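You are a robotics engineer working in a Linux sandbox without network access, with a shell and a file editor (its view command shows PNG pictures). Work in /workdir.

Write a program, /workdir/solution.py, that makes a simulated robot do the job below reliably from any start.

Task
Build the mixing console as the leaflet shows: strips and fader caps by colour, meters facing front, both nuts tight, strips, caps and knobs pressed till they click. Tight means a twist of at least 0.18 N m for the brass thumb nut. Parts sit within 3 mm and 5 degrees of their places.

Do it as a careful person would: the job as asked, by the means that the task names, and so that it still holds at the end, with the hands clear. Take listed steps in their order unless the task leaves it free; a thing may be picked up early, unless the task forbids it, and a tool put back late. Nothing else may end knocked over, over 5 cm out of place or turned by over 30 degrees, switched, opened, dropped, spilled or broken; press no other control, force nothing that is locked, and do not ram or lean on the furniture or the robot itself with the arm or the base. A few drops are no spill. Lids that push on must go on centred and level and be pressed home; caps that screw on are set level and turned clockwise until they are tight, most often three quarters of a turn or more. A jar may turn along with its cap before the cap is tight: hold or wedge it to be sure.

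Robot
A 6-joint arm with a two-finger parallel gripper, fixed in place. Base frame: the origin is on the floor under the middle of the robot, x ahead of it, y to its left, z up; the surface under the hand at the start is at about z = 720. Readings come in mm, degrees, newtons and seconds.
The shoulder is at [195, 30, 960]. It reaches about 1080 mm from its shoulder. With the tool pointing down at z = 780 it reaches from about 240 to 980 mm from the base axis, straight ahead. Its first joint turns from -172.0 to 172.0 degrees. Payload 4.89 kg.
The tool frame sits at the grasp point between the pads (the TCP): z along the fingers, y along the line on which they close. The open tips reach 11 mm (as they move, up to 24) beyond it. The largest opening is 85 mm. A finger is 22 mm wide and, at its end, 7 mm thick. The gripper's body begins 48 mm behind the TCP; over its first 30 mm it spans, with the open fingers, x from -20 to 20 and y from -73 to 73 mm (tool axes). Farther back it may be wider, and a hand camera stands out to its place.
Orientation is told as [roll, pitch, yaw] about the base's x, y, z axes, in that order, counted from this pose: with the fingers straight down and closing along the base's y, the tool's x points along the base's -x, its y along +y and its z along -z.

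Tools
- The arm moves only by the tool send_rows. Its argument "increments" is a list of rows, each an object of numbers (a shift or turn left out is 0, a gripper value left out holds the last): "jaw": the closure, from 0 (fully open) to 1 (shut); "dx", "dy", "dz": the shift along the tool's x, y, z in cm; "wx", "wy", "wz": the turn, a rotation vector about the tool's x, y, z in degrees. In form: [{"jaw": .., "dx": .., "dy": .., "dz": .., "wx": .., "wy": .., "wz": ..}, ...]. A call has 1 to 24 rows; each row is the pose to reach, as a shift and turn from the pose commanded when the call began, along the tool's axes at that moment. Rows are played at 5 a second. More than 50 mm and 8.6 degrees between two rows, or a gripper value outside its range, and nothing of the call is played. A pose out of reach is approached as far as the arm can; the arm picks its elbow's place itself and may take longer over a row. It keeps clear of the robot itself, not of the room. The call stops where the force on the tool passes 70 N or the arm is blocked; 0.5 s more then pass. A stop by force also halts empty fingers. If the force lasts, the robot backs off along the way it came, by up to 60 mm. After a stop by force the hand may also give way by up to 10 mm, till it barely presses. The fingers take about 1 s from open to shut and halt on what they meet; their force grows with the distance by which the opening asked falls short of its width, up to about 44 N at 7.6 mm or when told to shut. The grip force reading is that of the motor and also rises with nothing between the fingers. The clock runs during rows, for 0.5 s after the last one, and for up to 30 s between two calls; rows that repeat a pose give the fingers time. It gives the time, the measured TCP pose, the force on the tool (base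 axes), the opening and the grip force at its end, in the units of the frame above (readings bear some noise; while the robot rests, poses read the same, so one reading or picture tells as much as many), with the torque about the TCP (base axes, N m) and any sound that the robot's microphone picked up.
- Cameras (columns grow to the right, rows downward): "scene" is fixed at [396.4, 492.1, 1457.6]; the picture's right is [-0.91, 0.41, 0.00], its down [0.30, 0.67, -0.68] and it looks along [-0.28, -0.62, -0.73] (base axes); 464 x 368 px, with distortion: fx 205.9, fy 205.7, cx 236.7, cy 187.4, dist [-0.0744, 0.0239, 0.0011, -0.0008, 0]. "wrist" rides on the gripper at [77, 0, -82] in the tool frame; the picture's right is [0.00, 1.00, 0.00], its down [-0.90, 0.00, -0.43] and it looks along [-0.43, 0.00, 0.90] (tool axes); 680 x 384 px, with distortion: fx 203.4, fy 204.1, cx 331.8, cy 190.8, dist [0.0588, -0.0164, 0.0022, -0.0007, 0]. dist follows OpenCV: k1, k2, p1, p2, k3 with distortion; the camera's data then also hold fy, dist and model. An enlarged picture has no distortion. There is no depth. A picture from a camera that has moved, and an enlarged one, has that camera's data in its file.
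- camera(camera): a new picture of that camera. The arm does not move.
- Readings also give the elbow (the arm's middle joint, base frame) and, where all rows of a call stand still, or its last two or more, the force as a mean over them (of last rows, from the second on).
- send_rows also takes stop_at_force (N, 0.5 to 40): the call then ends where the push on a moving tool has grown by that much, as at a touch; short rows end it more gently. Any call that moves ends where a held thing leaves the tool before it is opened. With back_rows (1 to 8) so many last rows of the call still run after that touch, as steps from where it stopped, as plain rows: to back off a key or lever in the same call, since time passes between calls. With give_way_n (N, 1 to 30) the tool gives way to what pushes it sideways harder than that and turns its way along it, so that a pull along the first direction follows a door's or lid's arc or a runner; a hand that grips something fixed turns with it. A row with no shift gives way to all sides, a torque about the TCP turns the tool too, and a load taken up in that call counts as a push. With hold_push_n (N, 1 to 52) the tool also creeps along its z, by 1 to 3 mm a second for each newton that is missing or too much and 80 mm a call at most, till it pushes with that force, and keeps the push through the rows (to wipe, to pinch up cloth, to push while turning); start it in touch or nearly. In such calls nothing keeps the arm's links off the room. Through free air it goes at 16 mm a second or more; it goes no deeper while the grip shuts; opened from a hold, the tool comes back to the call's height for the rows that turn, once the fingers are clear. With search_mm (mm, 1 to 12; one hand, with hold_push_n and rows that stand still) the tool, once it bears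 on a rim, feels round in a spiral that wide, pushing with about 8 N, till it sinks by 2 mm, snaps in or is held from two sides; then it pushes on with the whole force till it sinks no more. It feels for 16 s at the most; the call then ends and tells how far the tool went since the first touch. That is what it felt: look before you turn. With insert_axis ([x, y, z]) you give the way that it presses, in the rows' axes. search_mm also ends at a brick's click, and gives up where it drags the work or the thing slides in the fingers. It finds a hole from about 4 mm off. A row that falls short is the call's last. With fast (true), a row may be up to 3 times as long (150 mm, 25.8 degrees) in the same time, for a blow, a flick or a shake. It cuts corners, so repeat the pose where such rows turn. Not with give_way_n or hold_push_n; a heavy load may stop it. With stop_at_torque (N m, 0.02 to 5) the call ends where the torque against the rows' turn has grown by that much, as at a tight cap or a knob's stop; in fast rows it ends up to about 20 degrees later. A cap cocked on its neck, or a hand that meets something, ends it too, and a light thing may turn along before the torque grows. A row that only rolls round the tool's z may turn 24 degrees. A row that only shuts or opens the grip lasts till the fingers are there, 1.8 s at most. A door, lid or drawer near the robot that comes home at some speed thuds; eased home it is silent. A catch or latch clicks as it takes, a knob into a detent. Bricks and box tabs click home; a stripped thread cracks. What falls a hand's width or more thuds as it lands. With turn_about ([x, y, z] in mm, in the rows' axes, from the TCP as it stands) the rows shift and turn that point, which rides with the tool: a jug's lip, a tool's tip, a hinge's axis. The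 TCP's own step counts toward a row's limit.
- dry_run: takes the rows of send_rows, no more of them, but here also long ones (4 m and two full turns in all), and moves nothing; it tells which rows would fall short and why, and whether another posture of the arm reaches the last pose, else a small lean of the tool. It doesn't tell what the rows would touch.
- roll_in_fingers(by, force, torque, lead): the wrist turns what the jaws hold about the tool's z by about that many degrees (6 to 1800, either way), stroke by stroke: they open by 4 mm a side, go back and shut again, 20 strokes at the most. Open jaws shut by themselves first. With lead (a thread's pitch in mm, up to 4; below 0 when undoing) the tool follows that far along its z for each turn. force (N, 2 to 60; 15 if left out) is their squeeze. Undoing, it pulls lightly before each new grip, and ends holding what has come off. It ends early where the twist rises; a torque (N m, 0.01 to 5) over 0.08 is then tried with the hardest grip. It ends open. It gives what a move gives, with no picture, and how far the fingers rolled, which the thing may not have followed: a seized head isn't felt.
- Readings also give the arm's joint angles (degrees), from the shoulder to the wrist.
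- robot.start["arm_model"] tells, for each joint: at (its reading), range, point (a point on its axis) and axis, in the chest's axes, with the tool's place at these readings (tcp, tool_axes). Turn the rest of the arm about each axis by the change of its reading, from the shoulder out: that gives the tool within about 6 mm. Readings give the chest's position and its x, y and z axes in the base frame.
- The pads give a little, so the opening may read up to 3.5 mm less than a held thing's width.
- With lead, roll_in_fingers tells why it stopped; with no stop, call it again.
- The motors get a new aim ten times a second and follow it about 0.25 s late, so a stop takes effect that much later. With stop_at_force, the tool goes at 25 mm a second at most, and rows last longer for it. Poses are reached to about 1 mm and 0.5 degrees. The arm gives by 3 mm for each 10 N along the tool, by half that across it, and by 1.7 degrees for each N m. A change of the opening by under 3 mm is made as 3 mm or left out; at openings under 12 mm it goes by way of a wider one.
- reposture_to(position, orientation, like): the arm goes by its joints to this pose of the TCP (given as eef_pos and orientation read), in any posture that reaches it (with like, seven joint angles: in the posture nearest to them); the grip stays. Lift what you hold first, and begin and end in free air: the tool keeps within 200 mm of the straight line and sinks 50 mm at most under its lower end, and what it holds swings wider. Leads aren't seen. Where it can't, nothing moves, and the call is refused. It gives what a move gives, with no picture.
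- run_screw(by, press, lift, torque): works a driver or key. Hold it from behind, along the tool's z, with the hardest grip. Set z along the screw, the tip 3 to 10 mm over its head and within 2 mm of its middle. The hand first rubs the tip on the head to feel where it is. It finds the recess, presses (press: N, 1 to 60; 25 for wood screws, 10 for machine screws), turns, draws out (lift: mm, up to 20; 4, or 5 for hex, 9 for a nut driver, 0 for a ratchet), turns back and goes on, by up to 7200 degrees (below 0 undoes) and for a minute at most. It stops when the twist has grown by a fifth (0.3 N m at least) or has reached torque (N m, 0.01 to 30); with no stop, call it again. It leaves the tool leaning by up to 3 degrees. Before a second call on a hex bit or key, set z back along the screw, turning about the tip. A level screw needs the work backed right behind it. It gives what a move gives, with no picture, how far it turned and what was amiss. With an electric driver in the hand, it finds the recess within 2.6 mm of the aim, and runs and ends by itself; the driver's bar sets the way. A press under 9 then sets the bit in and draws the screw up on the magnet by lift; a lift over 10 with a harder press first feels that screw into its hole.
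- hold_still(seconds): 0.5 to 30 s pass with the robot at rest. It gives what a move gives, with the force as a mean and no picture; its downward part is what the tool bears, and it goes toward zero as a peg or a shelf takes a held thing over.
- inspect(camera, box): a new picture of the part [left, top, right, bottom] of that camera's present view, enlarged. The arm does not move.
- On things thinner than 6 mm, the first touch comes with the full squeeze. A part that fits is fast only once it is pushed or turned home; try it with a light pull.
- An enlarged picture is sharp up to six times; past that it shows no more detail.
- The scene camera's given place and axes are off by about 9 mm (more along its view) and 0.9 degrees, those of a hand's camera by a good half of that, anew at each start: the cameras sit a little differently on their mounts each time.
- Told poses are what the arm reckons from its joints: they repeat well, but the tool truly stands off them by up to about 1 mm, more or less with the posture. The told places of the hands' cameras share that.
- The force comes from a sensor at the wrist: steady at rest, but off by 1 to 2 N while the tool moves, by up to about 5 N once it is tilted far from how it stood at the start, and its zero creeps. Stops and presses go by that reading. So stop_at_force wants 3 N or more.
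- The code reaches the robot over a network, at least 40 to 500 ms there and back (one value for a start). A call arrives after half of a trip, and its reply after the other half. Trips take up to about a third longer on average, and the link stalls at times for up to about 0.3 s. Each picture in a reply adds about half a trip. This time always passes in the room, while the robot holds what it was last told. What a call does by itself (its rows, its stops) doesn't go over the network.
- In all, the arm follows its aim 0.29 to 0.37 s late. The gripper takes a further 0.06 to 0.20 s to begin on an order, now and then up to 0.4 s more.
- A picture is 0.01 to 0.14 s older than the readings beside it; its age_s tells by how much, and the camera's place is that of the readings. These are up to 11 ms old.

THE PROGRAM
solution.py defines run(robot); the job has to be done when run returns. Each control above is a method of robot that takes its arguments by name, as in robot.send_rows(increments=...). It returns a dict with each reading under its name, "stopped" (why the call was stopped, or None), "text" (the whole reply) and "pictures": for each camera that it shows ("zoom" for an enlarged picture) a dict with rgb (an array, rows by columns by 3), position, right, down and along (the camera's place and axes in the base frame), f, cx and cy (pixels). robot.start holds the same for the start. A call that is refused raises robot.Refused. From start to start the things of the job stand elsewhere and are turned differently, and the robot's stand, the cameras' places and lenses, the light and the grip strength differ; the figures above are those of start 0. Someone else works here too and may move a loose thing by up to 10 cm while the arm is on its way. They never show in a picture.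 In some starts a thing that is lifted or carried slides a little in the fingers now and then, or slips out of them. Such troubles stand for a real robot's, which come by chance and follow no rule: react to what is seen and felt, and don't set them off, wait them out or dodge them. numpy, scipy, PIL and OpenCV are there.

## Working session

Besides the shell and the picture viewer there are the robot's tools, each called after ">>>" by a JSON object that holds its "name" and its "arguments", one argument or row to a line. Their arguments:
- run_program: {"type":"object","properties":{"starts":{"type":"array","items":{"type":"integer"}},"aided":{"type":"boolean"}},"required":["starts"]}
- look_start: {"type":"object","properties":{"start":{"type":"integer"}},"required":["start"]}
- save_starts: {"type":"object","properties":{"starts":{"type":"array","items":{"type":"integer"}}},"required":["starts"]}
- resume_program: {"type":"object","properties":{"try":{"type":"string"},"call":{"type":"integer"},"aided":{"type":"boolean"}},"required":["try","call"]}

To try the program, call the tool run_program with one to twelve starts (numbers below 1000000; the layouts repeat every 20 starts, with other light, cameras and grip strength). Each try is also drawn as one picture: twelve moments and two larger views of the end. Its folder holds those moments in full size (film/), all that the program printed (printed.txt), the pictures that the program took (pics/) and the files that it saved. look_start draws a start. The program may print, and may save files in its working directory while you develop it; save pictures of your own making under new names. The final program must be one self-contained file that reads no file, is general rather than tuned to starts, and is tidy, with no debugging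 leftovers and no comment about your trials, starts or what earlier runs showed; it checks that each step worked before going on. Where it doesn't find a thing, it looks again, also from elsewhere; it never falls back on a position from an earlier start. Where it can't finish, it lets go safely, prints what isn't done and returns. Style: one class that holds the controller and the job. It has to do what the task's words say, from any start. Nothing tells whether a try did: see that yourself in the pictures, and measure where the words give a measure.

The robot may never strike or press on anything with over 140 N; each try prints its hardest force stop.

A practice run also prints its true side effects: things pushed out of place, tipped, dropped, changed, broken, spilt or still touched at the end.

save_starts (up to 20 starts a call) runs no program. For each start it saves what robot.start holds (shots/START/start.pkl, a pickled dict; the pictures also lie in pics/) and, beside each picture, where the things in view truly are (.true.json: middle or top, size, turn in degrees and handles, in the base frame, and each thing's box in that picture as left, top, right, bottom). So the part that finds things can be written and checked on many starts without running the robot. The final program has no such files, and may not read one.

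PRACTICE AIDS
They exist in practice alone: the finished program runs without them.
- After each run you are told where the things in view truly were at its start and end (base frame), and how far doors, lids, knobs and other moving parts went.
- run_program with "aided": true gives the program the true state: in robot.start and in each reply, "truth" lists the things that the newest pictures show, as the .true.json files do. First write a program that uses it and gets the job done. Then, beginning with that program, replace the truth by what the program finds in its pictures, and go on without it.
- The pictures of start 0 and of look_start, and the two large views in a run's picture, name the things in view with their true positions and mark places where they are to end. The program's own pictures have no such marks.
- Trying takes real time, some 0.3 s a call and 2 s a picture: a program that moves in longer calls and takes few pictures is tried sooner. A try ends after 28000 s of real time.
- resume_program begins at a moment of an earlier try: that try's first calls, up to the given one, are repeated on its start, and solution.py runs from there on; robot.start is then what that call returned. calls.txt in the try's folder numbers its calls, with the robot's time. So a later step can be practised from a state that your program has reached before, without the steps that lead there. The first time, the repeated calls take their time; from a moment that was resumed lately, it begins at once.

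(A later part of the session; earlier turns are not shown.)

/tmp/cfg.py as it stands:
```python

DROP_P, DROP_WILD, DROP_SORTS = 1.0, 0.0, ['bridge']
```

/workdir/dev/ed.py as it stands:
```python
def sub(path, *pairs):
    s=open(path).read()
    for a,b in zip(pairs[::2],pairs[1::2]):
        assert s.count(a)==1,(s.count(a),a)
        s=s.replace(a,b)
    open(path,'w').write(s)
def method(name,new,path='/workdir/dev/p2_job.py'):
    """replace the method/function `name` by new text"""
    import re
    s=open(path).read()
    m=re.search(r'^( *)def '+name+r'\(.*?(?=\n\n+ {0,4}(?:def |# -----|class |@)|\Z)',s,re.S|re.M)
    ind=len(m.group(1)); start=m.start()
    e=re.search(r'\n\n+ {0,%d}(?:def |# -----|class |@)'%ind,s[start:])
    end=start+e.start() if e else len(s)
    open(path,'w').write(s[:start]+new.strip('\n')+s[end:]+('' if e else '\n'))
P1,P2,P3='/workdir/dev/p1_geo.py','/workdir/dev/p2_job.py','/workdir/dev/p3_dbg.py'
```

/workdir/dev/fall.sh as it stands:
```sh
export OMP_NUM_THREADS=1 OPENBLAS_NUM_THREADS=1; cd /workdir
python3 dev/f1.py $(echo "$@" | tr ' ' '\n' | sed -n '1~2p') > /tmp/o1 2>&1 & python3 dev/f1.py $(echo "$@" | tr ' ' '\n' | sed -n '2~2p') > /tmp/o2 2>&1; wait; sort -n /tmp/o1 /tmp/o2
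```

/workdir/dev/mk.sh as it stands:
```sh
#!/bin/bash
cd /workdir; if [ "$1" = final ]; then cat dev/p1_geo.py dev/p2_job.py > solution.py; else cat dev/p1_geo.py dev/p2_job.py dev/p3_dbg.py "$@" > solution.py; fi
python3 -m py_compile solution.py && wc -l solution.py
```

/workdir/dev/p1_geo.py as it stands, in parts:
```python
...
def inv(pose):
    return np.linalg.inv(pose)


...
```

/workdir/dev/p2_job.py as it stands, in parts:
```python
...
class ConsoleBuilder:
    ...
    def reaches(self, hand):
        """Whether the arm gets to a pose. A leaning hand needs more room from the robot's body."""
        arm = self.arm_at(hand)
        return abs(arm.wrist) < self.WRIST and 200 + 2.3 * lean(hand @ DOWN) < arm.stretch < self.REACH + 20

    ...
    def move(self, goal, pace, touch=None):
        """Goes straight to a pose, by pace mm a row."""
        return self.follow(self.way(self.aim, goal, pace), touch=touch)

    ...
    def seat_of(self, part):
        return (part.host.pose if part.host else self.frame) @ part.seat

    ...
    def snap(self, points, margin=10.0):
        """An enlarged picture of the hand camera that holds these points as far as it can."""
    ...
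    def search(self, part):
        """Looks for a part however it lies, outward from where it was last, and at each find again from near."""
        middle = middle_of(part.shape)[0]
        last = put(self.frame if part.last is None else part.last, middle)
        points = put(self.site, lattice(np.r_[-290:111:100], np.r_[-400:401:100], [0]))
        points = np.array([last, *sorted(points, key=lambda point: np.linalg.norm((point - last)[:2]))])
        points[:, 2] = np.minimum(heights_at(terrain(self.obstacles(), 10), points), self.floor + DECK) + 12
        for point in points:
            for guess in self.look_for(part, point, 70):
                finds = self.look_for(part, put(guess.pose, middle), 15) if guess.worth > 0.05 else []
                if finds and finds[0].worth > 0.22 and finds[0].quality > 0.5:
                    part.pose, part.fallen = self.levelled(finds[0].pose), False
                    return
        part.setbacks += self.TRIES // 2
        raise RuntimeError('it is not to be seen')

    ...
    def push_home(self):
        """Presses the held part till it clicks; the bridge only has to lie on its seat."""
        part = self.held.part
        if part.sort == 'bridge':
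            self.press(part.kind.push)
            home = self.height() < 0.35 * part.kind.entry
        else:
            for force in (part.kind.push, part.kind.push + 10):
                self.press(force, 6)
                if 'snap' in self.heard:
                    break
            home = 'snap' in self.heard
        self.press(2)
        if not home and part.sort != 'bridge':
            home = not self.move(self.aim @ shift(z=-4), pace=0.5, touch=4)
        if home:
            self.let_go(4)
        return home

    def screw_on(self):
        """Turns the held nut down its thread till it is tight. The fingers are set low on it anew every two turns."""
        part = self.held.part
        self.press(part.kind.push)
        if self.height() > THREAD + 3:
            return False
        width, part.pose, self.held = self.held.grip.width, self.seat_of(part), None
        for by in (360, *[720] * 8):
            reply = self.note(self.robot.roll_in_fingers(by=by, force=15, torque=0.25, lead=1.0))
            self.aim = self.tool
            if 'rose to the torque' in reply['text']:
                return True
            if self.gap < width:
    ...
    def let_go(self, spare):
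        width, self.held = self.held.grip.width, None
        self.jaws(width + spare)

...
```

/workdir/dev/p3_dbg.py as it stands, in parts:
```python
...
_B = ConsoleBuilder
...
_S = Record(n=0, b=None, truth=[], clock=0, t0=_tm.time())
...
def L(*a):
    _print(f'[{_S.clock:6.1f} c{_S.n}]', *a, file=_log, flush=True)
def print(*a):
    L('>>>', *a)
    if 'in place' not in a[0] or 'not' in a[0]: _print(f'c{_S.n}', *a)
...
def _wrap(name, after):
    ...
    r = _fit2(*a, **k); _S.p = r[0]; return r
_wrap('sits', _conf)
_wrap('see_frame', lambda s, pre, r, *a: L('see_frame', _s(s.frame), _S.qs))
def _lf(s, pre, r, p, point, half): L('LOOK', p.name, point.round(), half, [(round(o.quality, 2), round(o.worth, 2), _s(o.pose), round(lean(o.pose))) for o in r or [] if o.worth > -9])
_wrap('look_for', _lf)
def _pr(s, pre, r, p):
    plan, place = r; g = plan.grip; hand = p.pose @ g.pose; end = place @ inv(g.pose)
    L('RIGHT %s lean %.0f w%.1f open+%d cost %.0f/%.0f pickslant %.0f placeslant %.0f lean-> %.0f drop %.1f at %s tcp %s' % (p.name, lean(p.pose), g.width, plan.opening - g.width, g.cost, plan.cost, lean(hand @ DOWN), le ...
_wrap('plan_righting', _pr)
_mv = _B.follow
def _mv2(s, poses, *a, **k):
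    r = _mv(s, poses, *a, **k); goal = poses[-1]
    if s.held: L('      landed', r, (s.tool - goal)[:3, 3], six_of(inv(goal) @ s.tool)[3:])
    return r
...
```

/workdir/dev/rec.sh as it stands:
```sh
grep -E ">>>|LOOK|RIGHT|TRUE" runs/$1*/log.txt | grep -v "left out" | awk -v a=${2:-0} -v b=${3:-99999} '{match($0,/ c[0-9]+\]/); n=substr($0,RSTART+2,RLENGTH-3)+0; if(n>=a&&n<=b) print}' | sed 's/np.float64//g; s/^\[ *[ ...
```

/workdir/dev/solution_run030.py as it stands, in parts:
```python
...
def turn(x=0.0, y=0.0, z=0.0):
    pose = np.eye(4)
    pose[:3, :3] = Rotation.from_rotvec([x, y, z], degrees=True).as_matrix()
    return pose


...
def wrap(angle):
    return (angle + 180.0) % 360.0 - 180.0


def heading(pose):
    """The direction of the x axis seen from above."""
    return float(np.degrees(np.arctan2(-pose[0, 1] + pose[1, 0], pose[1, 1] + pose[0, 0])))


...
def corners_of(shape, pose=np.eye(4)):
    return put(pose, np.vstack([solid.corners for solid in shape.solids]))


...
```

>>> {"name": "resume_program", "arguments": {
  "try": "031_start108",
  "call": 294
}}

```text
start 108: the program ran to its end; ended at 764 s after 2 calls; force stops 0; side effects: mx knob is still touched; picture: runs/032_start108/film.png
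truly, at the start (base frame, mm): meter bridge middle [597.0, -558.0, 769.0], turned -90.0 degrees; red channel strip middle [487.0, 15.0, 770.0], turned -90.0 degrees; yellow channel strip middle [499.0, -85.0, 770.0], turned -90.0 degrees; green channel strip middle [487.0, 115.0, 770.0], turned -90.0 degrees; blue channel strip middle [499.0, -35.0, 770.0], turned -90.0 degrees; white main strip middle [487.0, 65.0, 769.0], turned -90.0 degrees; brass thumb nut middle [532.0, -495.0, 755.0], turned -90.0 degrees; brass thumb nut middle [532.0, -565.0, 755.0], turned -90.0 degrees; red fader cap middle [415.0, -555.0, 754.0], turned -102.0 degrees; yellow fader cap middle [415.0, -455.0, 754.0], turned -96.0 degrees; green fader cap middle [415.0, -655.0, 754.0], turned -90.0 degrees; blue fader cap middle [415.0, -505.0, 754.0], turned -84.0 degrees; white fader cap middle [415.0, -605.0, 754.0], turned -78.0 degrees; gain knob middle [475.0, -460.0, 755.0], turned -90.0 degrees; gain knob middle [475.0, -510.0, 755.0], turned -40.0 degrees; gain knob middle [475.0, -560.0, 755.0], turned 10.0 degrees
truly, at the end (base frame, mm): meter bridge middle [547.0, -269.0, 807.0], turned -90.0 degrees; red channel strip middle [473.0, -178.0, 784.0], turned -90.0 degrees; yellow channel strip middle [473.0, -224.0, 784.0], turned -89.0 degrees; green channel strip middle [473.0, -270.0, 784.0], turned -90.0 degrees; blue channel strip middle [473.0, -316.0, 784.0], turned -90.0 degrees; white main strip middle [473.0, -362.0, 783.0], turned -90.0 degrees; brass thumb nut middle [550.0, -161.0, 799.0], turned -116.0 degrees; brass thumb nut middle [551.0, -377.0, 799.0], turned -116.0 degrees; red fader cap middle [436.0, -178.0, 802.0], turned -90.0 degrees; yellow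 fader cap middle [436.0, -224.0, 802.0], turned -90.0 degrees; green fader cap middle [436.0, -270.0, 802.0], turned -90.0 degrees; blue fader cap middle [436.0, -316.0, 802.0], turned -90.0 degrees; white fader cap middle [436.0, -362.0, 802.0], turned -90.0 degrees; gain knob middle [506.0, -315.0, 804.0], turned -67.0 degrees; gain knob middle [475.0, -510.0, 755.0], turned -40.0 degrees; gain knob middle [475.0, -560.0, 755.0], turned 10.0 degrees
clock: 763.4
eef_pos: [506.0, -315.0, 823.8]
orientation: [0.1, 0.1, 0.5]
contact_force: [0.9, -0.5, 1.2]
wrist_torque: [0.04, 0.1, -0.01]
finger_gap: 15.8
gripper_force: 26.6
joint angles: [-49.4, 22.5, 0.0, 114.5, 136.8, 90.0, -49.9]
elbow: [170.9, -119.1, 1353.0]
joints allow a turn about the tool's z of: [220.0, -120.0]
chest position: [0.1, 0.0, 959.8]
chest axes: [[1.0, 0.0, 0.0], [0.0, 1.0, 0.0], [0.0, 0.0, 1.0]]
stopped in row 12: the force on the tool changed by as much as was asked; the commanded pose now lies on the row's line, as far along as the tool got
```

>>> {"name": "resume_program", "arguments": {
  "try": "031_start108",
  "call": 293
}}

```text
start 108: the program ran to its end; ended at 761 s after 2 calls; force stops 0; side effects: mx knob is still touched; picture: runs/033_start108/film.png
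truly, at the start (base frame, mm): meter bridge middle [597.0, -558.0, 769.0], turned -90.0 degrees; red channel strip middle [487.0, 15.0, 770.0], turned -90.0 degrees; yellow channel strip middle [499.0, -85.0, 770.0], turned -90.0 degrees; green channel strip middle [487.0, 115.0, 770.0], turned -90.0 degrees; blue channel strip middle [499.0, -35.0, 770.0], turned -90.0 degrees; white main strip middle [487.0, 65.0, 769.0], turned -90.0 degrees; brass thumb nut middle [532.0, -495.0, 755.0], turned -90.0 degrees; brass thumb nut middle [532.0, -565.0, 755.0], turned -90.0 degrees; red fader cap middle [415.0, -555.0, 754.0], turned -102.0 degrees; yellow fader cap middle [415.0, -455.0, 754.0], turned -96.0 degrees; green fader cap middle [415.0, -655.0, 754.0], turned -90.0 degrees; blue fader cap middle [415.0, -505.0, 754.0], turned -84.0 degrees; white fader cap middle [415.0, -605.0, 754.0], turned -78.0 degrees; gain knob middle [475.0, -460.0, 755.0], turned -90.0 degrees; gain knob middle [475.0, -510.0, 755.0], turned -40.0 degrees; gain knob middle [475.0, -560.0, 755.0], turned 10.0 degrees
truly, at the end (base frame, mm): meter bridge middle [547.0, -269.0, 807.0], turned -90.0 degrees; red channel strip middle [473.0, -178.0, 784.0], turned -90.0 degrees; yellow channel strip middle [473.0, -224.0, 784.0], turned -89.0 degrees; green channel strip middle [473.0, -270.0, 784.0], turned -90.0 degrees; blue channel strip middle [473.0, -316.0, 784.0], turned -90.0 degrees; white main strip middle [473.0, -362.0, 783.0], turned -90.0 degrees; brass thumb nut middle [550.0, -161.0, 799.0], turned -116.0 degrees; brass thumb nut middle [551.0, -377.0, 799.0], turned -116.0 degrees; red fader cap middle [436.0, -178.0, 802.0], turned -90.0 degrees; yellow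 fader cap middle [436.0, -224.0, 802.0], turned -90.0 degrees; green fader cap middle [436.0, -270.0, 802.0], turned -90.0 degrees; blue fader cap middle [436.0, -316.0, 802.0], turned -90.0 degrees; white fader cap middle [436.0, -362.0, 802.0], turned -90.0 degrees; gain knob middle [506.0, -315.0, 818.0], turned -67.0 degrees; gain knob middle [475.0, -510.0, 755.0], turned -40.0 degrees; gain knob middle [475.0, -560.0, 755.0], turned 10.0 degrees
clock: 760.3
eef_pos: [505.8, -314.8, 837.8]
orientation: [0.1, 0.1, 0.5]
contact_force: [0.2, -0.6, 0.4]
wrist_torque: [0.1, 0.01, -0.03]
finger_gap: 15.8
gripper_force: 26.6
joint angles: [-49.5, 21.0, 0.0, 113.9, 134.7, 90.0, -49.9]
elbow: [163.9, -111.1, 1357.0]
joints allow a turn about the tool's z of: [220.0, -120.0]
chest position: [0.1, 0.0, 959.8]
chest axes: [[1.0, 0.0, 0.0], [0.0, 1.0, 0.0], [0.0, 0.0, 1.0]]
```

View /workdir/runs/032_start108/k2.png

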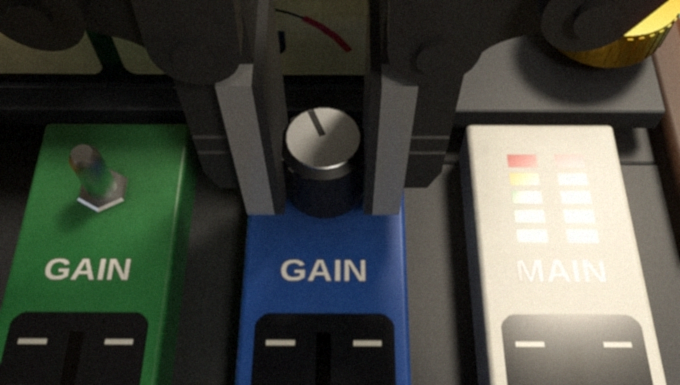

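```bash
cd /workdir; cat > solution.py <<'EOF'
import cv2
def run(robot):
    s = robot.start
    print(s['text'][:900])
    for k in range(3):
        r = robot.send_rows(increments=[{'wz': 2.0 * i} for i in (1, 2, 3, 3)], stop_at_torque=0.06)
        print(r['orientation'], r['wrist_torque'], r['contact_force'], r['stopped'], r['text'][-200:])
        z = robot.inspect(camera='wrist', box=[225, 160, 439, 282])
        cv2.imwrite(f'k{k}.png', z['pictures']['zoom']['rgb'][::-1, ::-1, ::-1])
        if r['stopped']: break
EOF
ls pics | head; ls runs | head -40 | tr '\n' ' '; ls /tmp/*.png | head -40
```

```text
002_start1 003_start0 004_start0 005_start0 006_start0 007_start0 008_start0 009_start0 010_start0 011_start0 012_start21 012_start22 012_start23 012_start24 012_start25 012_start26 013_start21 013_start22 013_start23 013_start24 014_start0 015_start0 016_start21 016_start22 016_start23 016_start24 016_start25 016_start26 017_start24 017_start25 017_start27 017_start28 017_start29 017_start30 017_start31 017_start32 017_start33 017_start34 017_start35 017_start36 /tmp/a.png
/tmp/b.png
/tmp/c.png
/tmp/sc0.png
/tmp/sc1.png
/tmp/wr0.png
/tmp/wr1.png
```

>>> {"name": "resume_program", "arguments": {
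  "try": "031_start108",
  "call": 296
}}

```text
start 108: the program ran to its end; ended at 770 s after 4 calls; force stops 0; side effects: mx knob is still touched; picture: runs/034_start108/film.png
truly, at the start (base frame, mm): meter bridge middle [597.0, -558.0, 769.0], turned -90.0 degrees; red channel strip middle [487.0, 15.0, 770.0], turned -90.0 degrees; yellow channel strip middle [499.0, -85.0, 770.0], turned -90.0 degrees; green channel strip middle [487.0, 115.0, 770.0], turned -90.0 degrees; blue channel strip middle [499.0, -35.0, 770.0], turned -90.0 degrees; white main strip middle [487.0, 65.0, 769.0], turned -90.0 degrees; brass thumb nut middle [532.0, -495.0, 755.0], turned -90.0 degrees; brass thumb nut middle [532.0, -565.0, 755.0], turned -90.0 degrees; red fader cap middle [415.0, -555.0, 754.0], turned -102.0 degrees; yellow fader cap middle [415.0, -455.0, 754.0], turned -96.0 degrees; green fader cap middle [415.0, -655.0, 754.0], turned -90.0 degrees; blue fader cap middle [415.0, -505.0, 754.0], turned -84.0 degrees; white fader cap middle [415.0, -605.0, 754.0], turned -78.0 degrees; gain knob middle [475.0, -460.0, 755.0], turned -90.0 degrees; gain knob middle [475.0, -510.0, 755.0], turned -40.0 degrees; gain knob middle [475.0, -560.0, 755.0], turned 10.0 degrees
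truly, at the end (base frame, mm): meter bridge middle [547.0, -269.0, 807.0], turned -90.0 degrees; red channel strip middle [473.0, -178.0, 784.0], turned -90.0 degrees; yellow channel strip middle [473.0, -224.0, 784.0], turned -89.0 degrees; green channel strip middle [473.0, -270.0, 784.0], turned -90.0 degrees; blue channel strip middle [473.0, -316.0, 784.0], turned -90.0 degrees; white main strip middle [473.0, -362.0, 783.0], turned -90.0 degrees; brass thumb nut middle [550.0, -161.0, 799.0], turned -116.0 degrees; brass thumb nut middle [551.0, -377.0, 799.0], turned -116.0 degrees; red fader cap middle [436.0, -178.0, 802.0], turned -90.0 degrees; yellow fader cap middle [436.0, -224.0, 802.0], turned -90.0 degrees; green fader cap middle [436.0, -270.0, 802.0], turned -90.0 degrees; blue fader cap middle [436.0, -316.0, 802.0], turned -90.0 degrees; white fader cap middle [436.0, -362.0, 802.0], turned -90.0 degrees; gain knob middle [506.0, -315.0, 803.0], turned -81.0 degrees; gain knob middle [475.0, -510.0, 755.0], turned -40.0 degrees; gain knob middle [475.0, -560.0, 755.0], turned 10.0 degrees
clock: 766.9
eef_pos: [506.6, -315.2, 820.6]
orientation: [0.1, 0.1, 0.5]
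contact_force: [1.0, -0.3, 0.2]
mean force: [2.45, -0.02, 3.81]
wrist_torque: [-0.01, 0.05, -0.01]
finger_gap: 15.5
gripper_force: 26.9
joint angles: [-49.4, 22.9, 0.0, 114.5, 137.3, 90.0, -49.9]
elbow: [173.0, -121.3, 1352.0]
joints allow a turn about the tool's z of: [220.0, -120.0]
chest position: [0.1, 0.0, 959.8]
chest axes: [[1.0, 0.0, 0.0], [0.0, 1.0, 0.0], [0.0, 0.0, 1.0]]
[0.1, 0.1, -5.4] [0.02, 0.0, -0.02] [0.1, -0.2, 1.0] None 90.0, -44.0]
elbow: [173.0, -121.3, 1352.0]
joints allow a turn about the tool's z of: [220.0, -130.0]
chest position: [0.1, 0.0, 959.8]
chest axes: [[1.0, 0.0, 0.0], [0.0, 1.0, 0.0], [0.0, 0.0, 1.0]]
[0.0, 0.0, -7.5] [-0.03, 0.0, 0.0] [0.2, -0.1, 0.9] stopped in row 3: the torque grew by the amount asked; the commanded pose is now the measured one 0.0]
chest position: [0.1, 0.0, 959.8]
chest axes: [[1.0, 0.0, 0.0], [0.0, 1.0, 0.0], [0.0, 0.0, 1.0]]
stopped in row 3: the torque grew by the amount asked; the commanded pose is now the measured one
```

```bash
cd /workdir; cat > solution.py <<'EOF'
import cv2, numpy as np
def run(robot):
    for k in range(3):
        r = robot.send_rows(increments=[{'wz': 2.0 * i} for i in (1, 2, 3, 3)], stop_at_torque=0.12)
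        print(r['orientation'], r['wrist_torque'], r['contact_force'], r['stopped'], [l for l in r['text'].splitlines() if 'heard' in l])
        z = robot.inspect(camera='wrist', box=[225, 160, 439, 282])
        cv2.imwrite(f'k{k}.png', z['pictures']['zoom']['rgb'][::-1, ::-1, ::-1])
        if r['stopped']: break
    r = robot.send_rows(increments=[{'jaw': 1 - 21 / 85}])
    print(r['orientation'], r['wrist_torque'], r['contact_force'], r['stopped'], [l for l in r['text'].splitlines() if 'heard' in l])
    r = robot.send_rows(increments=[{'dz': -3.0 * k} for k in range(1, 7)] + [{'dz': -18.0, 'wy': -8.0 * k, 'jaw': 0} for k in range(1, 5)])
    print(r['orientation'], r['eef_pos'])
    r = robot.camera(camera='wrist')
    cv2.imwrite('l.png', r['pictures']['wrist']['rgb'][::-1, ::-1, ::-1])
EOF
```

```text
(no output)
```

>>> {"name": "resume_program", "arguments": {
  "try": "031_start108",
  "call": 296
}}

```text
start 108: the program ran to its end; ended at 776 s after 9 calls; force stops 0; side effects: none; picture: runs/035_start108/film.png
truly, at the start (base frame, mm): meter bridge middle [597.0, -558.0, 769.0], turned -90.0 degrees; red channel strip middle [487.0, 15.0, 770.0], turned -90.0 degrees; yellow channel strip middle [499.0, -85.0, 770.0], turned -90.0 degrees; green channel strip middle [487.0, 115.0, 770.0], turned -90.0 degrees; blue channel strip middle [499.0, -35.0, 770.0], turned -90.0 degrees; white main strip middle [487.0, 65.0, 769.0], turned -90.0 degrees; brass thumb nut middle [532.0, -495.0, 755.0], turned -90.0 degrees; brass thumb nut middle [532.0, -565.0, 755.0], turned -90.0 degrees; red fader cap middle [415.0, -555.0, 754.0], turned -102.0 degrees; yellow fader cap middle [415.0, -455.0, 754.0], turned -96.0 degrees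; green fader cap middle [415.0, -655.0, 754.0], turned -90.0 degrees; blue fader cap middle [415.0, -505.0, 754.0], turned -84.0 degrees; white fader cap middle [415.0, -605.0, 754.0], turned -78.0 degrees; gain knob middle [475.0, -460.0, 755.0], turned -90.0 degrees; gain knob middle [475.0, -510.0, 755.0], turned -40.0 degrees; gain knob middle [475.0, -560.0, 755.0], turned 10.0 degrees
truly, at the end (base frame, mm): meter bridge middle [547.0, -269.0, 807.0], turned -90.0 degrees; red channel strip middle [473.0, -178.0, 784.0], turned -90.0 degrees; yellow channel strip middle [473.0, -224.0, 784.0], turned -89.0 degrees; green channel strip middle [473.0, -270.0, 784.0], turned -90.0 degrees; blue channel strip middle [473.0, -316.0, 784.0], turned -90.0 degrees; white main strip middle [473.0, -362.0, 783.0], turned -90.0 degrees; brass thumb nut middle [550.0, -161.0, 799.0], turned -116.0 degrees; brass thumb nut middle [551.0, -377.0, 799.0], turned -116.0 degrees; red fader cap middle [436.0, -178.0, 802.0], turned -90.0 degrees; yellow fader cap middle [436.0, -224.0, 802.0], turned -90.0 degrees; green fader cap middle [436.0, -270.0, 802.0], turned -90.0 degrees; blue fader cap middle [436.0, -316.0, 802.0], turned -90.0 degrees; white fader cap middle [436.0, -362.0, 802.0], turned -90.0 degrees; gain knob middle [506.0, -315.0, 803.0], turned -91.0 degrees; gain knob middle [475.0, -510.0, 755.0], turned -40.0 degrees; gain knob middle [475.0, -560.0, 755.0], turned 10.0 degrees
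[0.1, 0.1, -5.4] [0.02, 0.0, -0.02] [0.1, -0.2, 1.0] None []
[-0.2, -0.1, -11.6] [-0.06, 0.04, 0.01] [2.0, -2.5, 0.0] None []
[0.0, 0.1, -17.5] [0.01, 0.0, 0.0] [1.6, -3.2, -0.1] None []
[0.0, 0.1, -17.5] [0.18, 0.12, -0.02] [0.9, -1.1, 0.5] None []
[0.1, -31.8, -17.5] [505.8, -315.0, 1000.5]
```

```bash
cd /workdir; cat > /tmp/e.py <<'EOF'
import sys; sys.path.insert(0,'/workdir/dev')
from ed import *
sub(P2,'''        if home:
            self.let_go(4)
        return home
''','''        if home:
            if part.sort == 'knob':
                self.set_pointer()
            self.let_go(4)
        return home

    def set_pointer(self):
        """Turns the held knob on its shaft till it points to the back; it may have rolled in the fingers."""
        part = self.held.part
        seat = self.seat_of(part)
        for _ in range(2):
            error = wrap(pointer_of(self.snap(corners_of(part.shape, seat), 5), seat) - heading(seat))
            goal = seat @ turn(z=-np.clip(error, -40, 40)) @ inv(seat) @ self.aim
            if abs(error) < 3 or not self.reaches(goal) or not self.move(goal, pace=1, touch=8):
                return
''')
sub(P3,"_wrap('sits', _conf)","""_wrap('sits', _conf)
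_po = pointer_of
def pointer_of(view, pose):
    r = _po(view, pose)
    if _S.b: L('POINTER', round(wrap(r - heading(pose)), 1))
    return r
_sp = _B.set_pointer
def _sp2(s):
    _S.b = 1
    try: _sp(s)
    finally: _S.b = None
_B.set_pointer = _sp2""")
EOF
python3 /tmp/e.py; cat dev/x_only.py; cat > dev/x_twist.py <<'EOF'

# test only: spoil the knob's heading just before it goes onto the shaft
_en = _B.enter
_tw = iter([25, -18, 6, -35] * 3)
def _en2(s, feel):
    if s.held.part.sort == 'knob' and not feel:
        a = next(_tw); s.held.pose = s.held.pose @ turn(z=a); L('TWIST', a)
    return _en(s, feel)
_B.enter = _en2
EOF
dev/mk.sh dev/x_twist.py
```

```text
_steps_of = steps_of
_gb = _B.get_bearings
def _gb2(s):
    _gb(s); s.steps = [[p for p in st if p.sort in DROP_SORTS] for st in s.steps]
_B.get_bearings = _gb2
1761 solution.py
```

>>> {"name": "run_program", "arguments": {
  "starts": [108,110,114],
  "aided": true
}}

```text
start 108: the program ran to its end; ended at 1190 s after 481 calls; force stops 0; side effects: none; picture: runs/036_start108/film.png
truly, at the start (base frame, mm): meter bridge middle [597.0, -558.0, 769.0], turned -90.0 degrees; red channel strip middle [487.0, 15.0, 770.0], turned -90.0 degrees; yellow channel strip middle [499.0, -85.0, 770.0], turned -90.0 degrees; green channel strip middle [487.0, 115.0, 770.0], turned -90.0 degrees; blue channel strip middle [499.0, -35.0, 770.0], turned -90.0 degrees; white main strip middle [487.0, 65.0, 769.0], turned -90.0 degrees; brass thumb nut middle [532.0, -495.0, 755.0], turned -90.0 degrees; brass thumb nut middle [532.0, -565.0, 755.0], turned -90.0 degrees; red fader cap middle [415.0, -555.0, 754.0], turned -102.0 degrees; yellow fader cap middle [415.0, -455.0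, 754.0], turned -96.0 degrees; green fader cap middle [415.0, -655.0, 754.0], turned -90.0 degrees; blue fader cap middle [415.0, -505.0, 754.0], turned -84.0 degrees; white fader cap middle [415.0, -605.0, 754.0], turned -78.0 degrees; gain knob middle [475.0, -460.0, 755.0], turned -90.0 degrees; gain knob middle [475.0, -510.0, 755.0], turned -40.0 degrees; gain knob middle [475.0, -560.0, 755.0], turned 10.0 degrees
truly, at the end (base frame, mm): meter bridge middle [548.0, -270.0, 807.0], turned -90.0 degrees; red channel strip middle [473.0, -178.0, 784.0], turned -90.0 degrees; yellow channel strip middle [473.0, -224.0, 784.0], turned -90.0 degrees; green channel strip middle [473.0, -270.0, 784.0], turned -90.0 degrees; blue channel strip middle [473.0, -316.0, 784.0], turned -90.0 degrees; white main strip middle [473.0, -362.0, 783.0], turned -90.0 degrees; brass thumb nut middle [550.0, -162.0, 799.0], turned -116.0 degrees; brass thumb nut middle [550.0, -378.0, 799.0], turned -116.0 degrees; red fader cap middle [436.0, -178.0, 802.0], turned -90.0 degrees; yellow fader cap middle [436.0, -224.0, 802.0], turned -90.0 degrees; green fader cap middle [436.0, -270.0, 802.0], turned 90.0 degrees; blue fader cap middle [436.0, -316.0, 802.0], turned -90.0 degrees; white fader cap middle [436.0, -362.0, 802.0], turned -90.0 degrees; gain knob middle [506.0, -316.0, 803.0], turned -90.0 degrees; gain knob middle [506.0, -224.0, 803.0], turned -90.0 degrees; gain knob middle [506.0, -178.0, 803.0], turned -90.0 degrees
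c95 white strip: it slipped out of the fingers
c335 green fader cap: it slipped out of the fingers
c481 the console is built
clock 1190.2 calls 481 cpu 253 real 868

start 110: the program ran to its end; ended at 932 s after 357 calls; force stops 0; side effects: none; picture: runs/036_start110/film.png
truly, at the start (base frame, mm): meter bridge middle [797.0, -458.0, 769.0], turned -90.0 degrees; red channel strip middle [687.0, 115.0, 770.0], turned -90.0 degrees; yellow channel strip middle [699.0, 15.0, 770.0], turned -90.0 degrees; green channel strip middle [687.0, 215.0, 770.0], turned -90.0 degrees; blue channel strip middle [699.0, 65.0, 770.0], turned -90.0 degrees; white main strip middle [687.0, 165.0, 769.0], turned -90.0 degrees; brass thumb nut middle [732.0, -395.0, 755.0], turned -90.0 degrees; brass thumb nut middle [732.0, -465.0, 755.0], turned -90.0 degrees; red fader cap middle [615.0, -455.0, 754.0], turned -102.0 degrees; yellow fader cap middle [615.0, -355.0, 754.0], turned -96.0 degrees; green fader cap middle [615.0, -555.0, 754.0], turned -90.0 degrees; blue fader cap middle [615.0, -405.0, 754.0], turned -84.0 degrees; white fader cap middle [615.0, -505.0, 754.0], turned -78.0 degrees; gain knob middle [675.0, -360.0, 755.0], turned -90.0 degrees; gain knob middle [675.0, -410.0, 755.0], turned -40.0 degrees; gain knob middle [675.0, -460.0, 755.0], turned 10.0 degrees
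truly, at the end (base frame, mm): meter bridge middle [747.0, -170.0, 807.0], turned -90.0 degrees; red channel strip middle [673.0, -78.0, 784.0], turned -90.0 degrees; yellow channel strip middle [673.0, -124.0, 784.0], turned -90.0 degrees; green channel strip middle [673.0, -170.0, 784.0], turned -90.0 degrees; blue channel strip middle [673.0, -216.0, 784.0], turned -90.0 degrees; white main strip middle [673.0, -262.0, 783.0], turned -90.0 degrees; brass thumb nut middle [750.0, -62.0, 799.0], turned -116.0 degrees; brass thumb nut middle [750.0, -278.0, 799.0], turned -118.0 degrees; red fader cap middle [636.0, -78.0, 802.0], turned -90.0 degrees; yellow fader cap middle [636.0, -124.0, 802.0], turned -90.0 degrees; green fader cap middle [636.0, -170.0, 802.0], turned -90.0 degrees; blue fader cap middle [636.0, -216.0, 802.0], turned -90.0 degrees; white fader cap middle [636.0, -262.0, 802.0], turned -90.0 degrees; gain knob middle [706.0, -170.0, 803.0], turned -90.0 degrees; gain knob middle [706.0, -124.0, 803.0], turned -89.0 degrees; gain knob middle [706.0, -78.0, 803.0], turned -90.0 degrees
c357 the console is built
clock 931.6 calls 357 cpu 34 real 558

start 114: the program ran to its end; ended at 1039 s after 413 calls; force stops 0; side effects: none; picture: runs/036_start114/film.png
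truly, at the start (base frame, mm): meter bridge middle [797.0, -458.0, 769.0], turned -90.0 degrees; red channel strip middle [687.0, 115.0, 770.0], turned -90.0 degrees; yellow channel strip middle [699.0, 15.0, 770.0], turned -90.0 degrees; green channel strip middle [687.0, 215.0, 770.0], turned -90.0 degrees; blue channel strip middle [699.0, 65.0, 770.0], turned -90.0 degrees; white main strip middle [687.0, 165.0, 769.0], turned -90.0 degrees; brass thumb nut middle [732.0, -395.0, 755.0], turned -90.0 degrees; brass thumb nut middle [732.0, -465.0, 755.0], turned -90.0 degrees; red fader cap middle [615.0, -455.0, 754.0], turned -102.0 degrees; yellow fader cap middle [615.0, -355.0, 754.0], turned -96.0 degrees; green fader cap middle [615.0, -555.0, 754.0], turned -90.0 degrees; blue fader cap middle [615.0, -405.0, 754.0], turned -84.0 degrees; white fader cap middle [615.0, -505.0, 754.0], turned -78.0 degrees; gain knob middle [675.0, -360.0, 755.0], turned -90.0 degrees; gain knob middle [675.0, -410.0, 755.0], turned -40.0 degrees; gain knob middle [675.0, -460.0, 755.0], turned 10.0 degrees
truly, at the end (base frame, mm): meter bridge middle [748.0, -170.0, 807.0], turned -90.0 degrees; red channel strip middle [673.0, -78.0, 784.0], turned -90.0 degrees; yellow channel strip middle [673.0, -124.0, 784.0], turned -90.0 degrees; green channel strip middle [673.0, -170.0, 784.0], turned -90.0 degrees; blue channel strip middle [673.0, -216.0, 784.0], turned -90.0 degrees; white main strip middle [673.0, -262.0, 783.0], turned -90.0 degrees; brass thumb nut middle [750.0, -62.0, 799.0], turned -114.0 degrees; brass thumb nut middle [750.0, -278.0, 799.0], turned -116.0 degrees; red fader cap middle [636.0, -78.0, 802.0], turned -90.0 degrees; yellow fader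 cap middle [636.0, -124.0, 802.0], turned -90.0 degrees; green fader cap middle [636.0, -170.0, 802.0], turned -90.0 degrees; blue fader cap middle [636.0, -216.0, 802.0], turned -90.0 degrees; white fader cap middle [636.0, -262.0, 802.0], turned -90.0 degrees; gain knob middle [706.0, -216.0, 803.0], turned -92.0 degrees; gain knob middle [706.0, -124.0, 803.0], turned -89.0 degrees; gain knob middle [706.0, -78.0, 803.0], turned -90.0 degrees
c78 red strip: it slipped out of the fingers
c413 the console is built
clock 1039.2 calls 413 cpu 77 real 616
```

```bash
cd /workdir; grep -h "TWIST\|POINTER\|ENTER knob" runs/036*/log.txt | cut -c1-110; cat dev/rec.sh; grep -n "LOOK\|RIGHT\|>>>" runs/036_start108/log.txt | sed 's/np.float64//g' | cut -c1-230 | head -70
```

```text
[1063.6 c396] TWIST 25
[1068.3 c398] ENTER knob of the blue strip True (False,) height 1.0 off [-0.45 -0.06 -1.01  0.2   0.21  0.22]
[1071.9 c401] POINTER -25.4
[1073.7 c403] POINTER -0.9
[1090.0 c415] TWIST -18
[1093.8 c417] ENTER knob of the yellow strip False (False,) height 7.59 off [-0.15  0.35 -7.59  0.11  0.15  0.
[1110.9 c428] ENTER knob of the yellow strip True (True,) height 0.06 off [-1.09  0.56 -0.07  0.28  0.62  0.23
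[1114.4 c431] POINTER 0.0
[1134.7 c445] TWIST 6
[1139.5 c447] ENTER knob of the red strip True (False,) height 0.32 off [-0.42 -0.08 -0.32 -0.11  0.09 -0.18]
[1143.0 c450] POINTER -6.0
[1144.2 c452] POINTER -0.4
[1169.5 c466] TWIST -35
[1174.6 c468] ENTER knob of the green strip True (False,) height 0.83 off [ 0.17  0.   -0.83  0.01  0.21 -0.01
[1178.1 c471] POINTER 35.1
[1180.1 c473] POINTER 5.2
[ 808.4 c283] TWIST 25
[ 813.7 c285] ENTER knob of the green strip True (False,) height 0.91 off [-0.07 -0.3  -0.91  0.   -0.08 -0.31
[ 817.6 c288] POINTER -24.3
[ 819.7 c290] POINTER -1.2
[ 838.4 c302] TWIST -18
[ 843.5 c304] ENTER knob of the yellow strip True (False,) height 0.31 off [-0.7  -0.19 -0.32  0.2   0.09  0.1
[ 847.3 c307] POINTER 18.0
[ 849.2 c309] POINTER 0.6
[ 869.8 c321] TWIST 6
[ 874.9 c323] ENTER knob of the red strip True (False,) height 0.44 off [-0.82 -0.12 -0.44 -0.08 -0.27  0.04]
[ 878.8 c326] POINTER -5.4
[ 880.3 c328] POINTER -0.5
[ 907.9 c342] TWIST -35
[ 913.8 c344] ENTER knob of the blue strip True (False,) height 0.48 off [ 0.1  -0.23 -0.48 -0.11  0.05 -0.35]
[ 917.7 c347] POINTER 35.4
[ 920.0 c349] POINTER 3.1
[ 914.6 c337] TWIST 25
[ 919.7 c339] ENTER knob of the blue strip True (False,) height 1.21 off [-0.1  -0.19 -1.21 -0.11  0.05  0.  ]
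[ 923.5 c342] POINTER -25.0
[ 925.6 c344] POINTER -2.1
[ 944.4 c356] TWIST -18
[ 949.8 c358] ENTER knob of the yellow strip True (False,) height 1.01 off [-0.2   0.06 -1.01  0.12  0.24  0.1
[ 953.6 c361] POINTER 17.6
[ 955.5 c363] POINTER 0.1
[ 978.2 c377] TWIST 6
[ 983.3 c379] ENTER knob of the red strip True (False,) height 0.51 off [-0.29  0.23 -0.51 -0.09  0.01  0.19]
[ 987.0 c382] POINTER -5.7
[ 988.6 c384] POINTER -0.4
[1015.5 c398] TWIST -35
[1021.1 c400] ENTER knob of the green strip True (False,) height 0.74 off [-0.02 -0.09 -0.73  0.21 -0.19  0.05
[1025.0 c403] POINTER 34.6
[1027.2 c405] POINTER 3.1
grep -E ">>>|LOOK|RIGHT|TRUE" runs/$1*/log.txt | grep -v "left out" | awk -v a=${2:-0} -v b=${3:-99999} '{match($0,/ c[0-9]+\]/); n=substr($0,RSTART+2,RLENGTH-3)+0; if(n>=a&&n<=b) print}' | sed 's/np.float64//g; s/^\[ *[0-9.]* //' | cut -c1-${4:-200}
113:[  70.0 c55] >>> yellow strip: in place
148:[  95.1 c71] >>> blue strip: in place
183:[ 120.0 c87] >>> red strip: in place
199:[ 133.4 c95] >>> white strip: it slipped out of the fingers
217:[ 155.4 c109] LOOK white strip [ 478. -187.  795.] 70 [(0.26, (-0.22), [470.47, -251.15, 829.58, 29.94, 176.25, 19.63], 179), (0.2, (-0.26), [493.41, -160.41, 848.56, -112.95, 39.38, -151.43], 120)]
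229:[ 199.8 c119] LOOK white strip [ 490. -169.  795.] 70 [(0.47, (0.18), [465.43, -214.43, 807.17, -81.88, 0.03, -0.47], 82), (0.47, (0.18), [465.43, -214.43, 807.17, -81.88, 0.03, -0.47], 82)]
241:[ 244.3 c129] LOOK white strip [ 473. -194.  810.] 15 [(0.64, (0.4), [465.52, -214.66, 807.85, -82.67, 0.19, -0.34], 83), (0.25, (-0.18), [472.39, -184.14, 857.08, -110.99, 133.72, 101.67], 174)]
242:[ 244.3 c129] RIGHT white strip lean 83 w2.5 open+10 cost 60/60 pickslant 28 placeslant 56 lean-> 1 drop -0.0 at [443. -79. 749.] tcp [-30. -14.  54.]
279:[ 310.5 c154] LOOK white strip [450. -79. 761.] 70 [(0.57, (0.56), [443.47, -75.99, 748.46, 0.22, -0.1, 1.45], 0), (0.57, (0.56), [443.46, -75.98, 748.46, 0.26, -0.1, 1.45], 0)]
290:[ 348.9 c164] LOOK white strip [450. -76. 769.] 15 [(0.71, (0.85), [443.18, -76.17, 748.94, 0.16, -0.0, 1.47], 0), (0.71, (0.84), [443.18, -76.17, 748.94, 0.17, -0.01, 1.47], 0)]
327:[ 388.5 c180] >>> white strip: in place
365:[ 417.9 c197] >>> green strip: in place
412:[ 453.3 c217] >>> meter bridge: in place
464:[ 647.3 c240] >>> left nut: in place
505:[ 840.9 c261] >>> right nut: in place
551:[ 868.8 c279] >>> yellow fader cap: in place
587:[ 892.5 c295] >>> blue fader cap: in place
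623:[ 917.5 c311] >>> red fader cap: in place
658:[ 942.3 c327] >>> white fader cap: in place
673:[ 955.9 c335] >>> green fader cap: it slipped out of the fingers
692:[ 977.3 c349] LOOK green fader cap [ 427. -442.  761.] 70 [(0.75, (1.15), [426.02, -422.77, 749.09, 0.92, -0.63, -0.36], 1), (0.13, (-0.67), [423.91, -440.92, 803.37, 100.67, -75.45, 37.18], 126)]
713:[1011.6 c368] LOOK green fader cap [ 426. -423.  756.] 15 [(0.69, (0.88), [425.65, -422.61, 749.09, -0.11, -1.07, 179.99], 1)]
750:[1046.1 c385] >>> green fader cap: in place
809:[1076.3 c406] >>> knob of the blue strip: in place
879:[1117.1 c434] >>> knob of the yellow strip: in place
929:[1147.5 c455] >>> knob of the red strip: in place
971:[1183.9 c477] >>> knob of the green strip: in place
994:[1190.2 c481] >>> the console is built
```

```bash
cd /workdir; cat dev/f1.py; timeout 3000 bash dev/fall.sh $(seq 0 78) > /tmp/fall.txt 2>&1; cat /tmp/fall.txt | cut -c1-150
```

```text
import sys; sys.path.insert(0,'/workdir/dev')
from data import *
if __name__=='__main__':
  for i in map(int,sys.argv[1:]):
    b,part,views,point,T=drop(FILES[i]); t=time.time(); out=lying(views,part,point,85,b.things(part),b.white)
    middle,_=middle_of(part.shape)
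    err=lambda p:min([(np.linalg.norm(put(p,middle)-o['centre']),lean(p)-o['tilt']) for o in T] or [(-1,0)])
    good=lambda o:err(o.pose)[0]<3 and abs(err(o.pose)[1])<8
    print(i,part.name[:12],T and T[0]['tilt'],'OK ' if out and good(out[0]) else 'BAD',' | '.join('q%.2f w%.2f e%.0f/%.0f'%(o.quality,o.worth,*err(o.pose)) for o in out[:2]),round(time.time()-t),flush=True)
    pickle.dump(out,open(f'/tmp/f{i}.pkl','wb'))
Still running in the background as job /tmp/bash_jobs.1000/16e98fff89fe (pid 3102).
```

```bash
grep -c OK /tmp/fall.txt; grep -v " OK " /tmp/fall.txt | cut -c1-150; awk '/ OK /{for(i=1;i<=NF;i++) if($i=="OK"){q=substr($(i+1),2); w=substr($(i+2),2); if(q<0.56||w<0.3) print}}' /tmp/fall.txt | cut -c1-120
```

```text
72
41 red fader ca 90 BAD q0.45 w0.06 e300/85 | q0.39 w-0.02 e314/12 28
50 yellow fader 180 BAD q0.25 w-0.13 e237/-104 | q0.19 w-0.17 e265/-99 26
54 green fader  180 BAD q0.47 w0.10 e78/-129 | q0.46 w0.09 e78/-129 27
56 knob of the  90 BAD q0.75 w0.61 e51/-1 3
57 left nut 120 BAD q0.40 w-0.00 e173/-67 | q0.37 w-0.03 e187/-45 20
59 yellow fader 180 BAD q0.29 w-0.16 e286/-70 | q0.28 w-0.35 e245/-161 26
72 red fader ca 0 BAD q0.41 w0.02 e218/59 | q0.35 w-0.10 e195/70 25
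28 yellow strip 39 OK  q0.50 w0.27 e1/1 | q0.50 w0.27 e1/1 65
30 white strip 32 OK  q0.51 w0.32 e1/1 | q0.17 w-0.16 e109/103 60
32 meter bridge 8 OK  q0.53 w0.34 e1/0 | q0.53 w0.33 e1/0 81
```

```bash
cd /workdir; grep -H "LOOK" runs/0{21,22,23,24,26,27,28,29,36}*/log.txt 2>/dev/null | sed 's/np.float64//g' | grep "\] 15 \[" | python3 -c "
import sys,re
rows=[]
for l in sys.stdin:
    m=re.search(r'runs/(\S+)/log.txt:\[.*?c(\d+)\] LOOK (.*?) \[.*?\] 15 \[\(([\d.]+), \(?(-?[\d.]+)',l)
    if m: rows.append((float(m[5]),float(m[4]),m[1],m[2],m[3]))
rows.sort()
print(len(rows))
for r in rows:
    if r[0]<0.42: print(*r)
"
```

```text
174
-0.02 0.41 021_start52 910 red fader cap
-0.0 0.41 021_start52 967 red fader cap
0.01 0.39 021_start49 968 knob of the red strip
0.02 0.4 023_start53 408 blue fader cap
0.03 0.45 021_start49 896 knob of the red strip
0.27 0.58 021_start52 248 green strip
0.33 0.52 023_start55 91 blue strip
0.36 0.65 021_start52 429 right nut
0.37 0.79 021_start49 797 knob of the red strip
0.4 0.64 036_start108 129 white strip
```

```bash
cd /workdir; python3 - <<'EOF'
import sys; sys.path.insert(0,'/workdir/dev')
from ed import *
sub(P2,'finds[0].worth > 0.22 and finds[0].quality > 0.5:','finds[0].worth > 0.18 and finds[0].quality > 0.46:')
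EOF
cat dev/mkdrop.sh dev/x_drop.py; bash dev/mkdrop.sh 0.2 0 strip,bridge,nut,cap,knob
```

```text
cd /workdir; echo "
DROP_P, DROP_WILD, DROP_SORTS = $1, $2, '$3'.split(',')" > /tmp/cfg.py; dev/mk.sh /tmp/cfg.py dev/x_drop.py

# forced drops for testing the recovery
_D = Record(rng=None, done=set(), P=DROP_P, wild=DROP_WILD, sorts=DROP_SORTS)
_line_up = _B.line_up
def _line_up2(s):
    part = s.held.part
    if _D.rng is None: _D.rng = np.random.default_rng(int(abs(s.frame[0, 3]) * 1000) % 100000)
    rng = _D.rng
    if part.name not in _D.done:
        _D.done.add(part.name)
        if part.sort in _D.sorts and rng.random() < _D.P:
            goal = s.goal(part.kind.entry + 14)
            hand = s.way(s.aim, at_height(goal, s.aim[2, 3]), 5); hand = hand[int(rng.uniform(0.15, 1.0) * (len(hand) - 1))]
            wild = rng.random() < _D.wild
            if wild:
                a = rng.uniform(0, 2 * np.pi) if part.sort not in ('strip', 'bridge') else np.pi * rng.integers(2) + rng.uniform(-.2, .2) + (part.sort == 'bridge') * np.pi / 2
                t = rng.uniform(30, 54)
                other = shift(*hand[:3, 3]) @ turn(t * np.cos(a), t * np.sin(a), 0) @ shift(*-hand[:3, 3]) @ hand
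                if s.reaches(other): hand = other
            s.travel(at_height(hand, s.safe_heights([hand], s.gap, 8)[0] + wild * rng.uniform(0, 15)))
            last = s.tool @ s.held.pose; w = s.held.grip.width
            s.held = None; s.lose(part, shift(*rng.uniform(-15, 15, 2)) @ last, fallen=True)
            s.jaws(w + 16); s.rise(25); s.jaws(0)
            raise RuntimeError('TEST DROP' + ' wild' * wild)
    return _line_up(s)
_B.line_up = _line_up2
1780 solution.py
```

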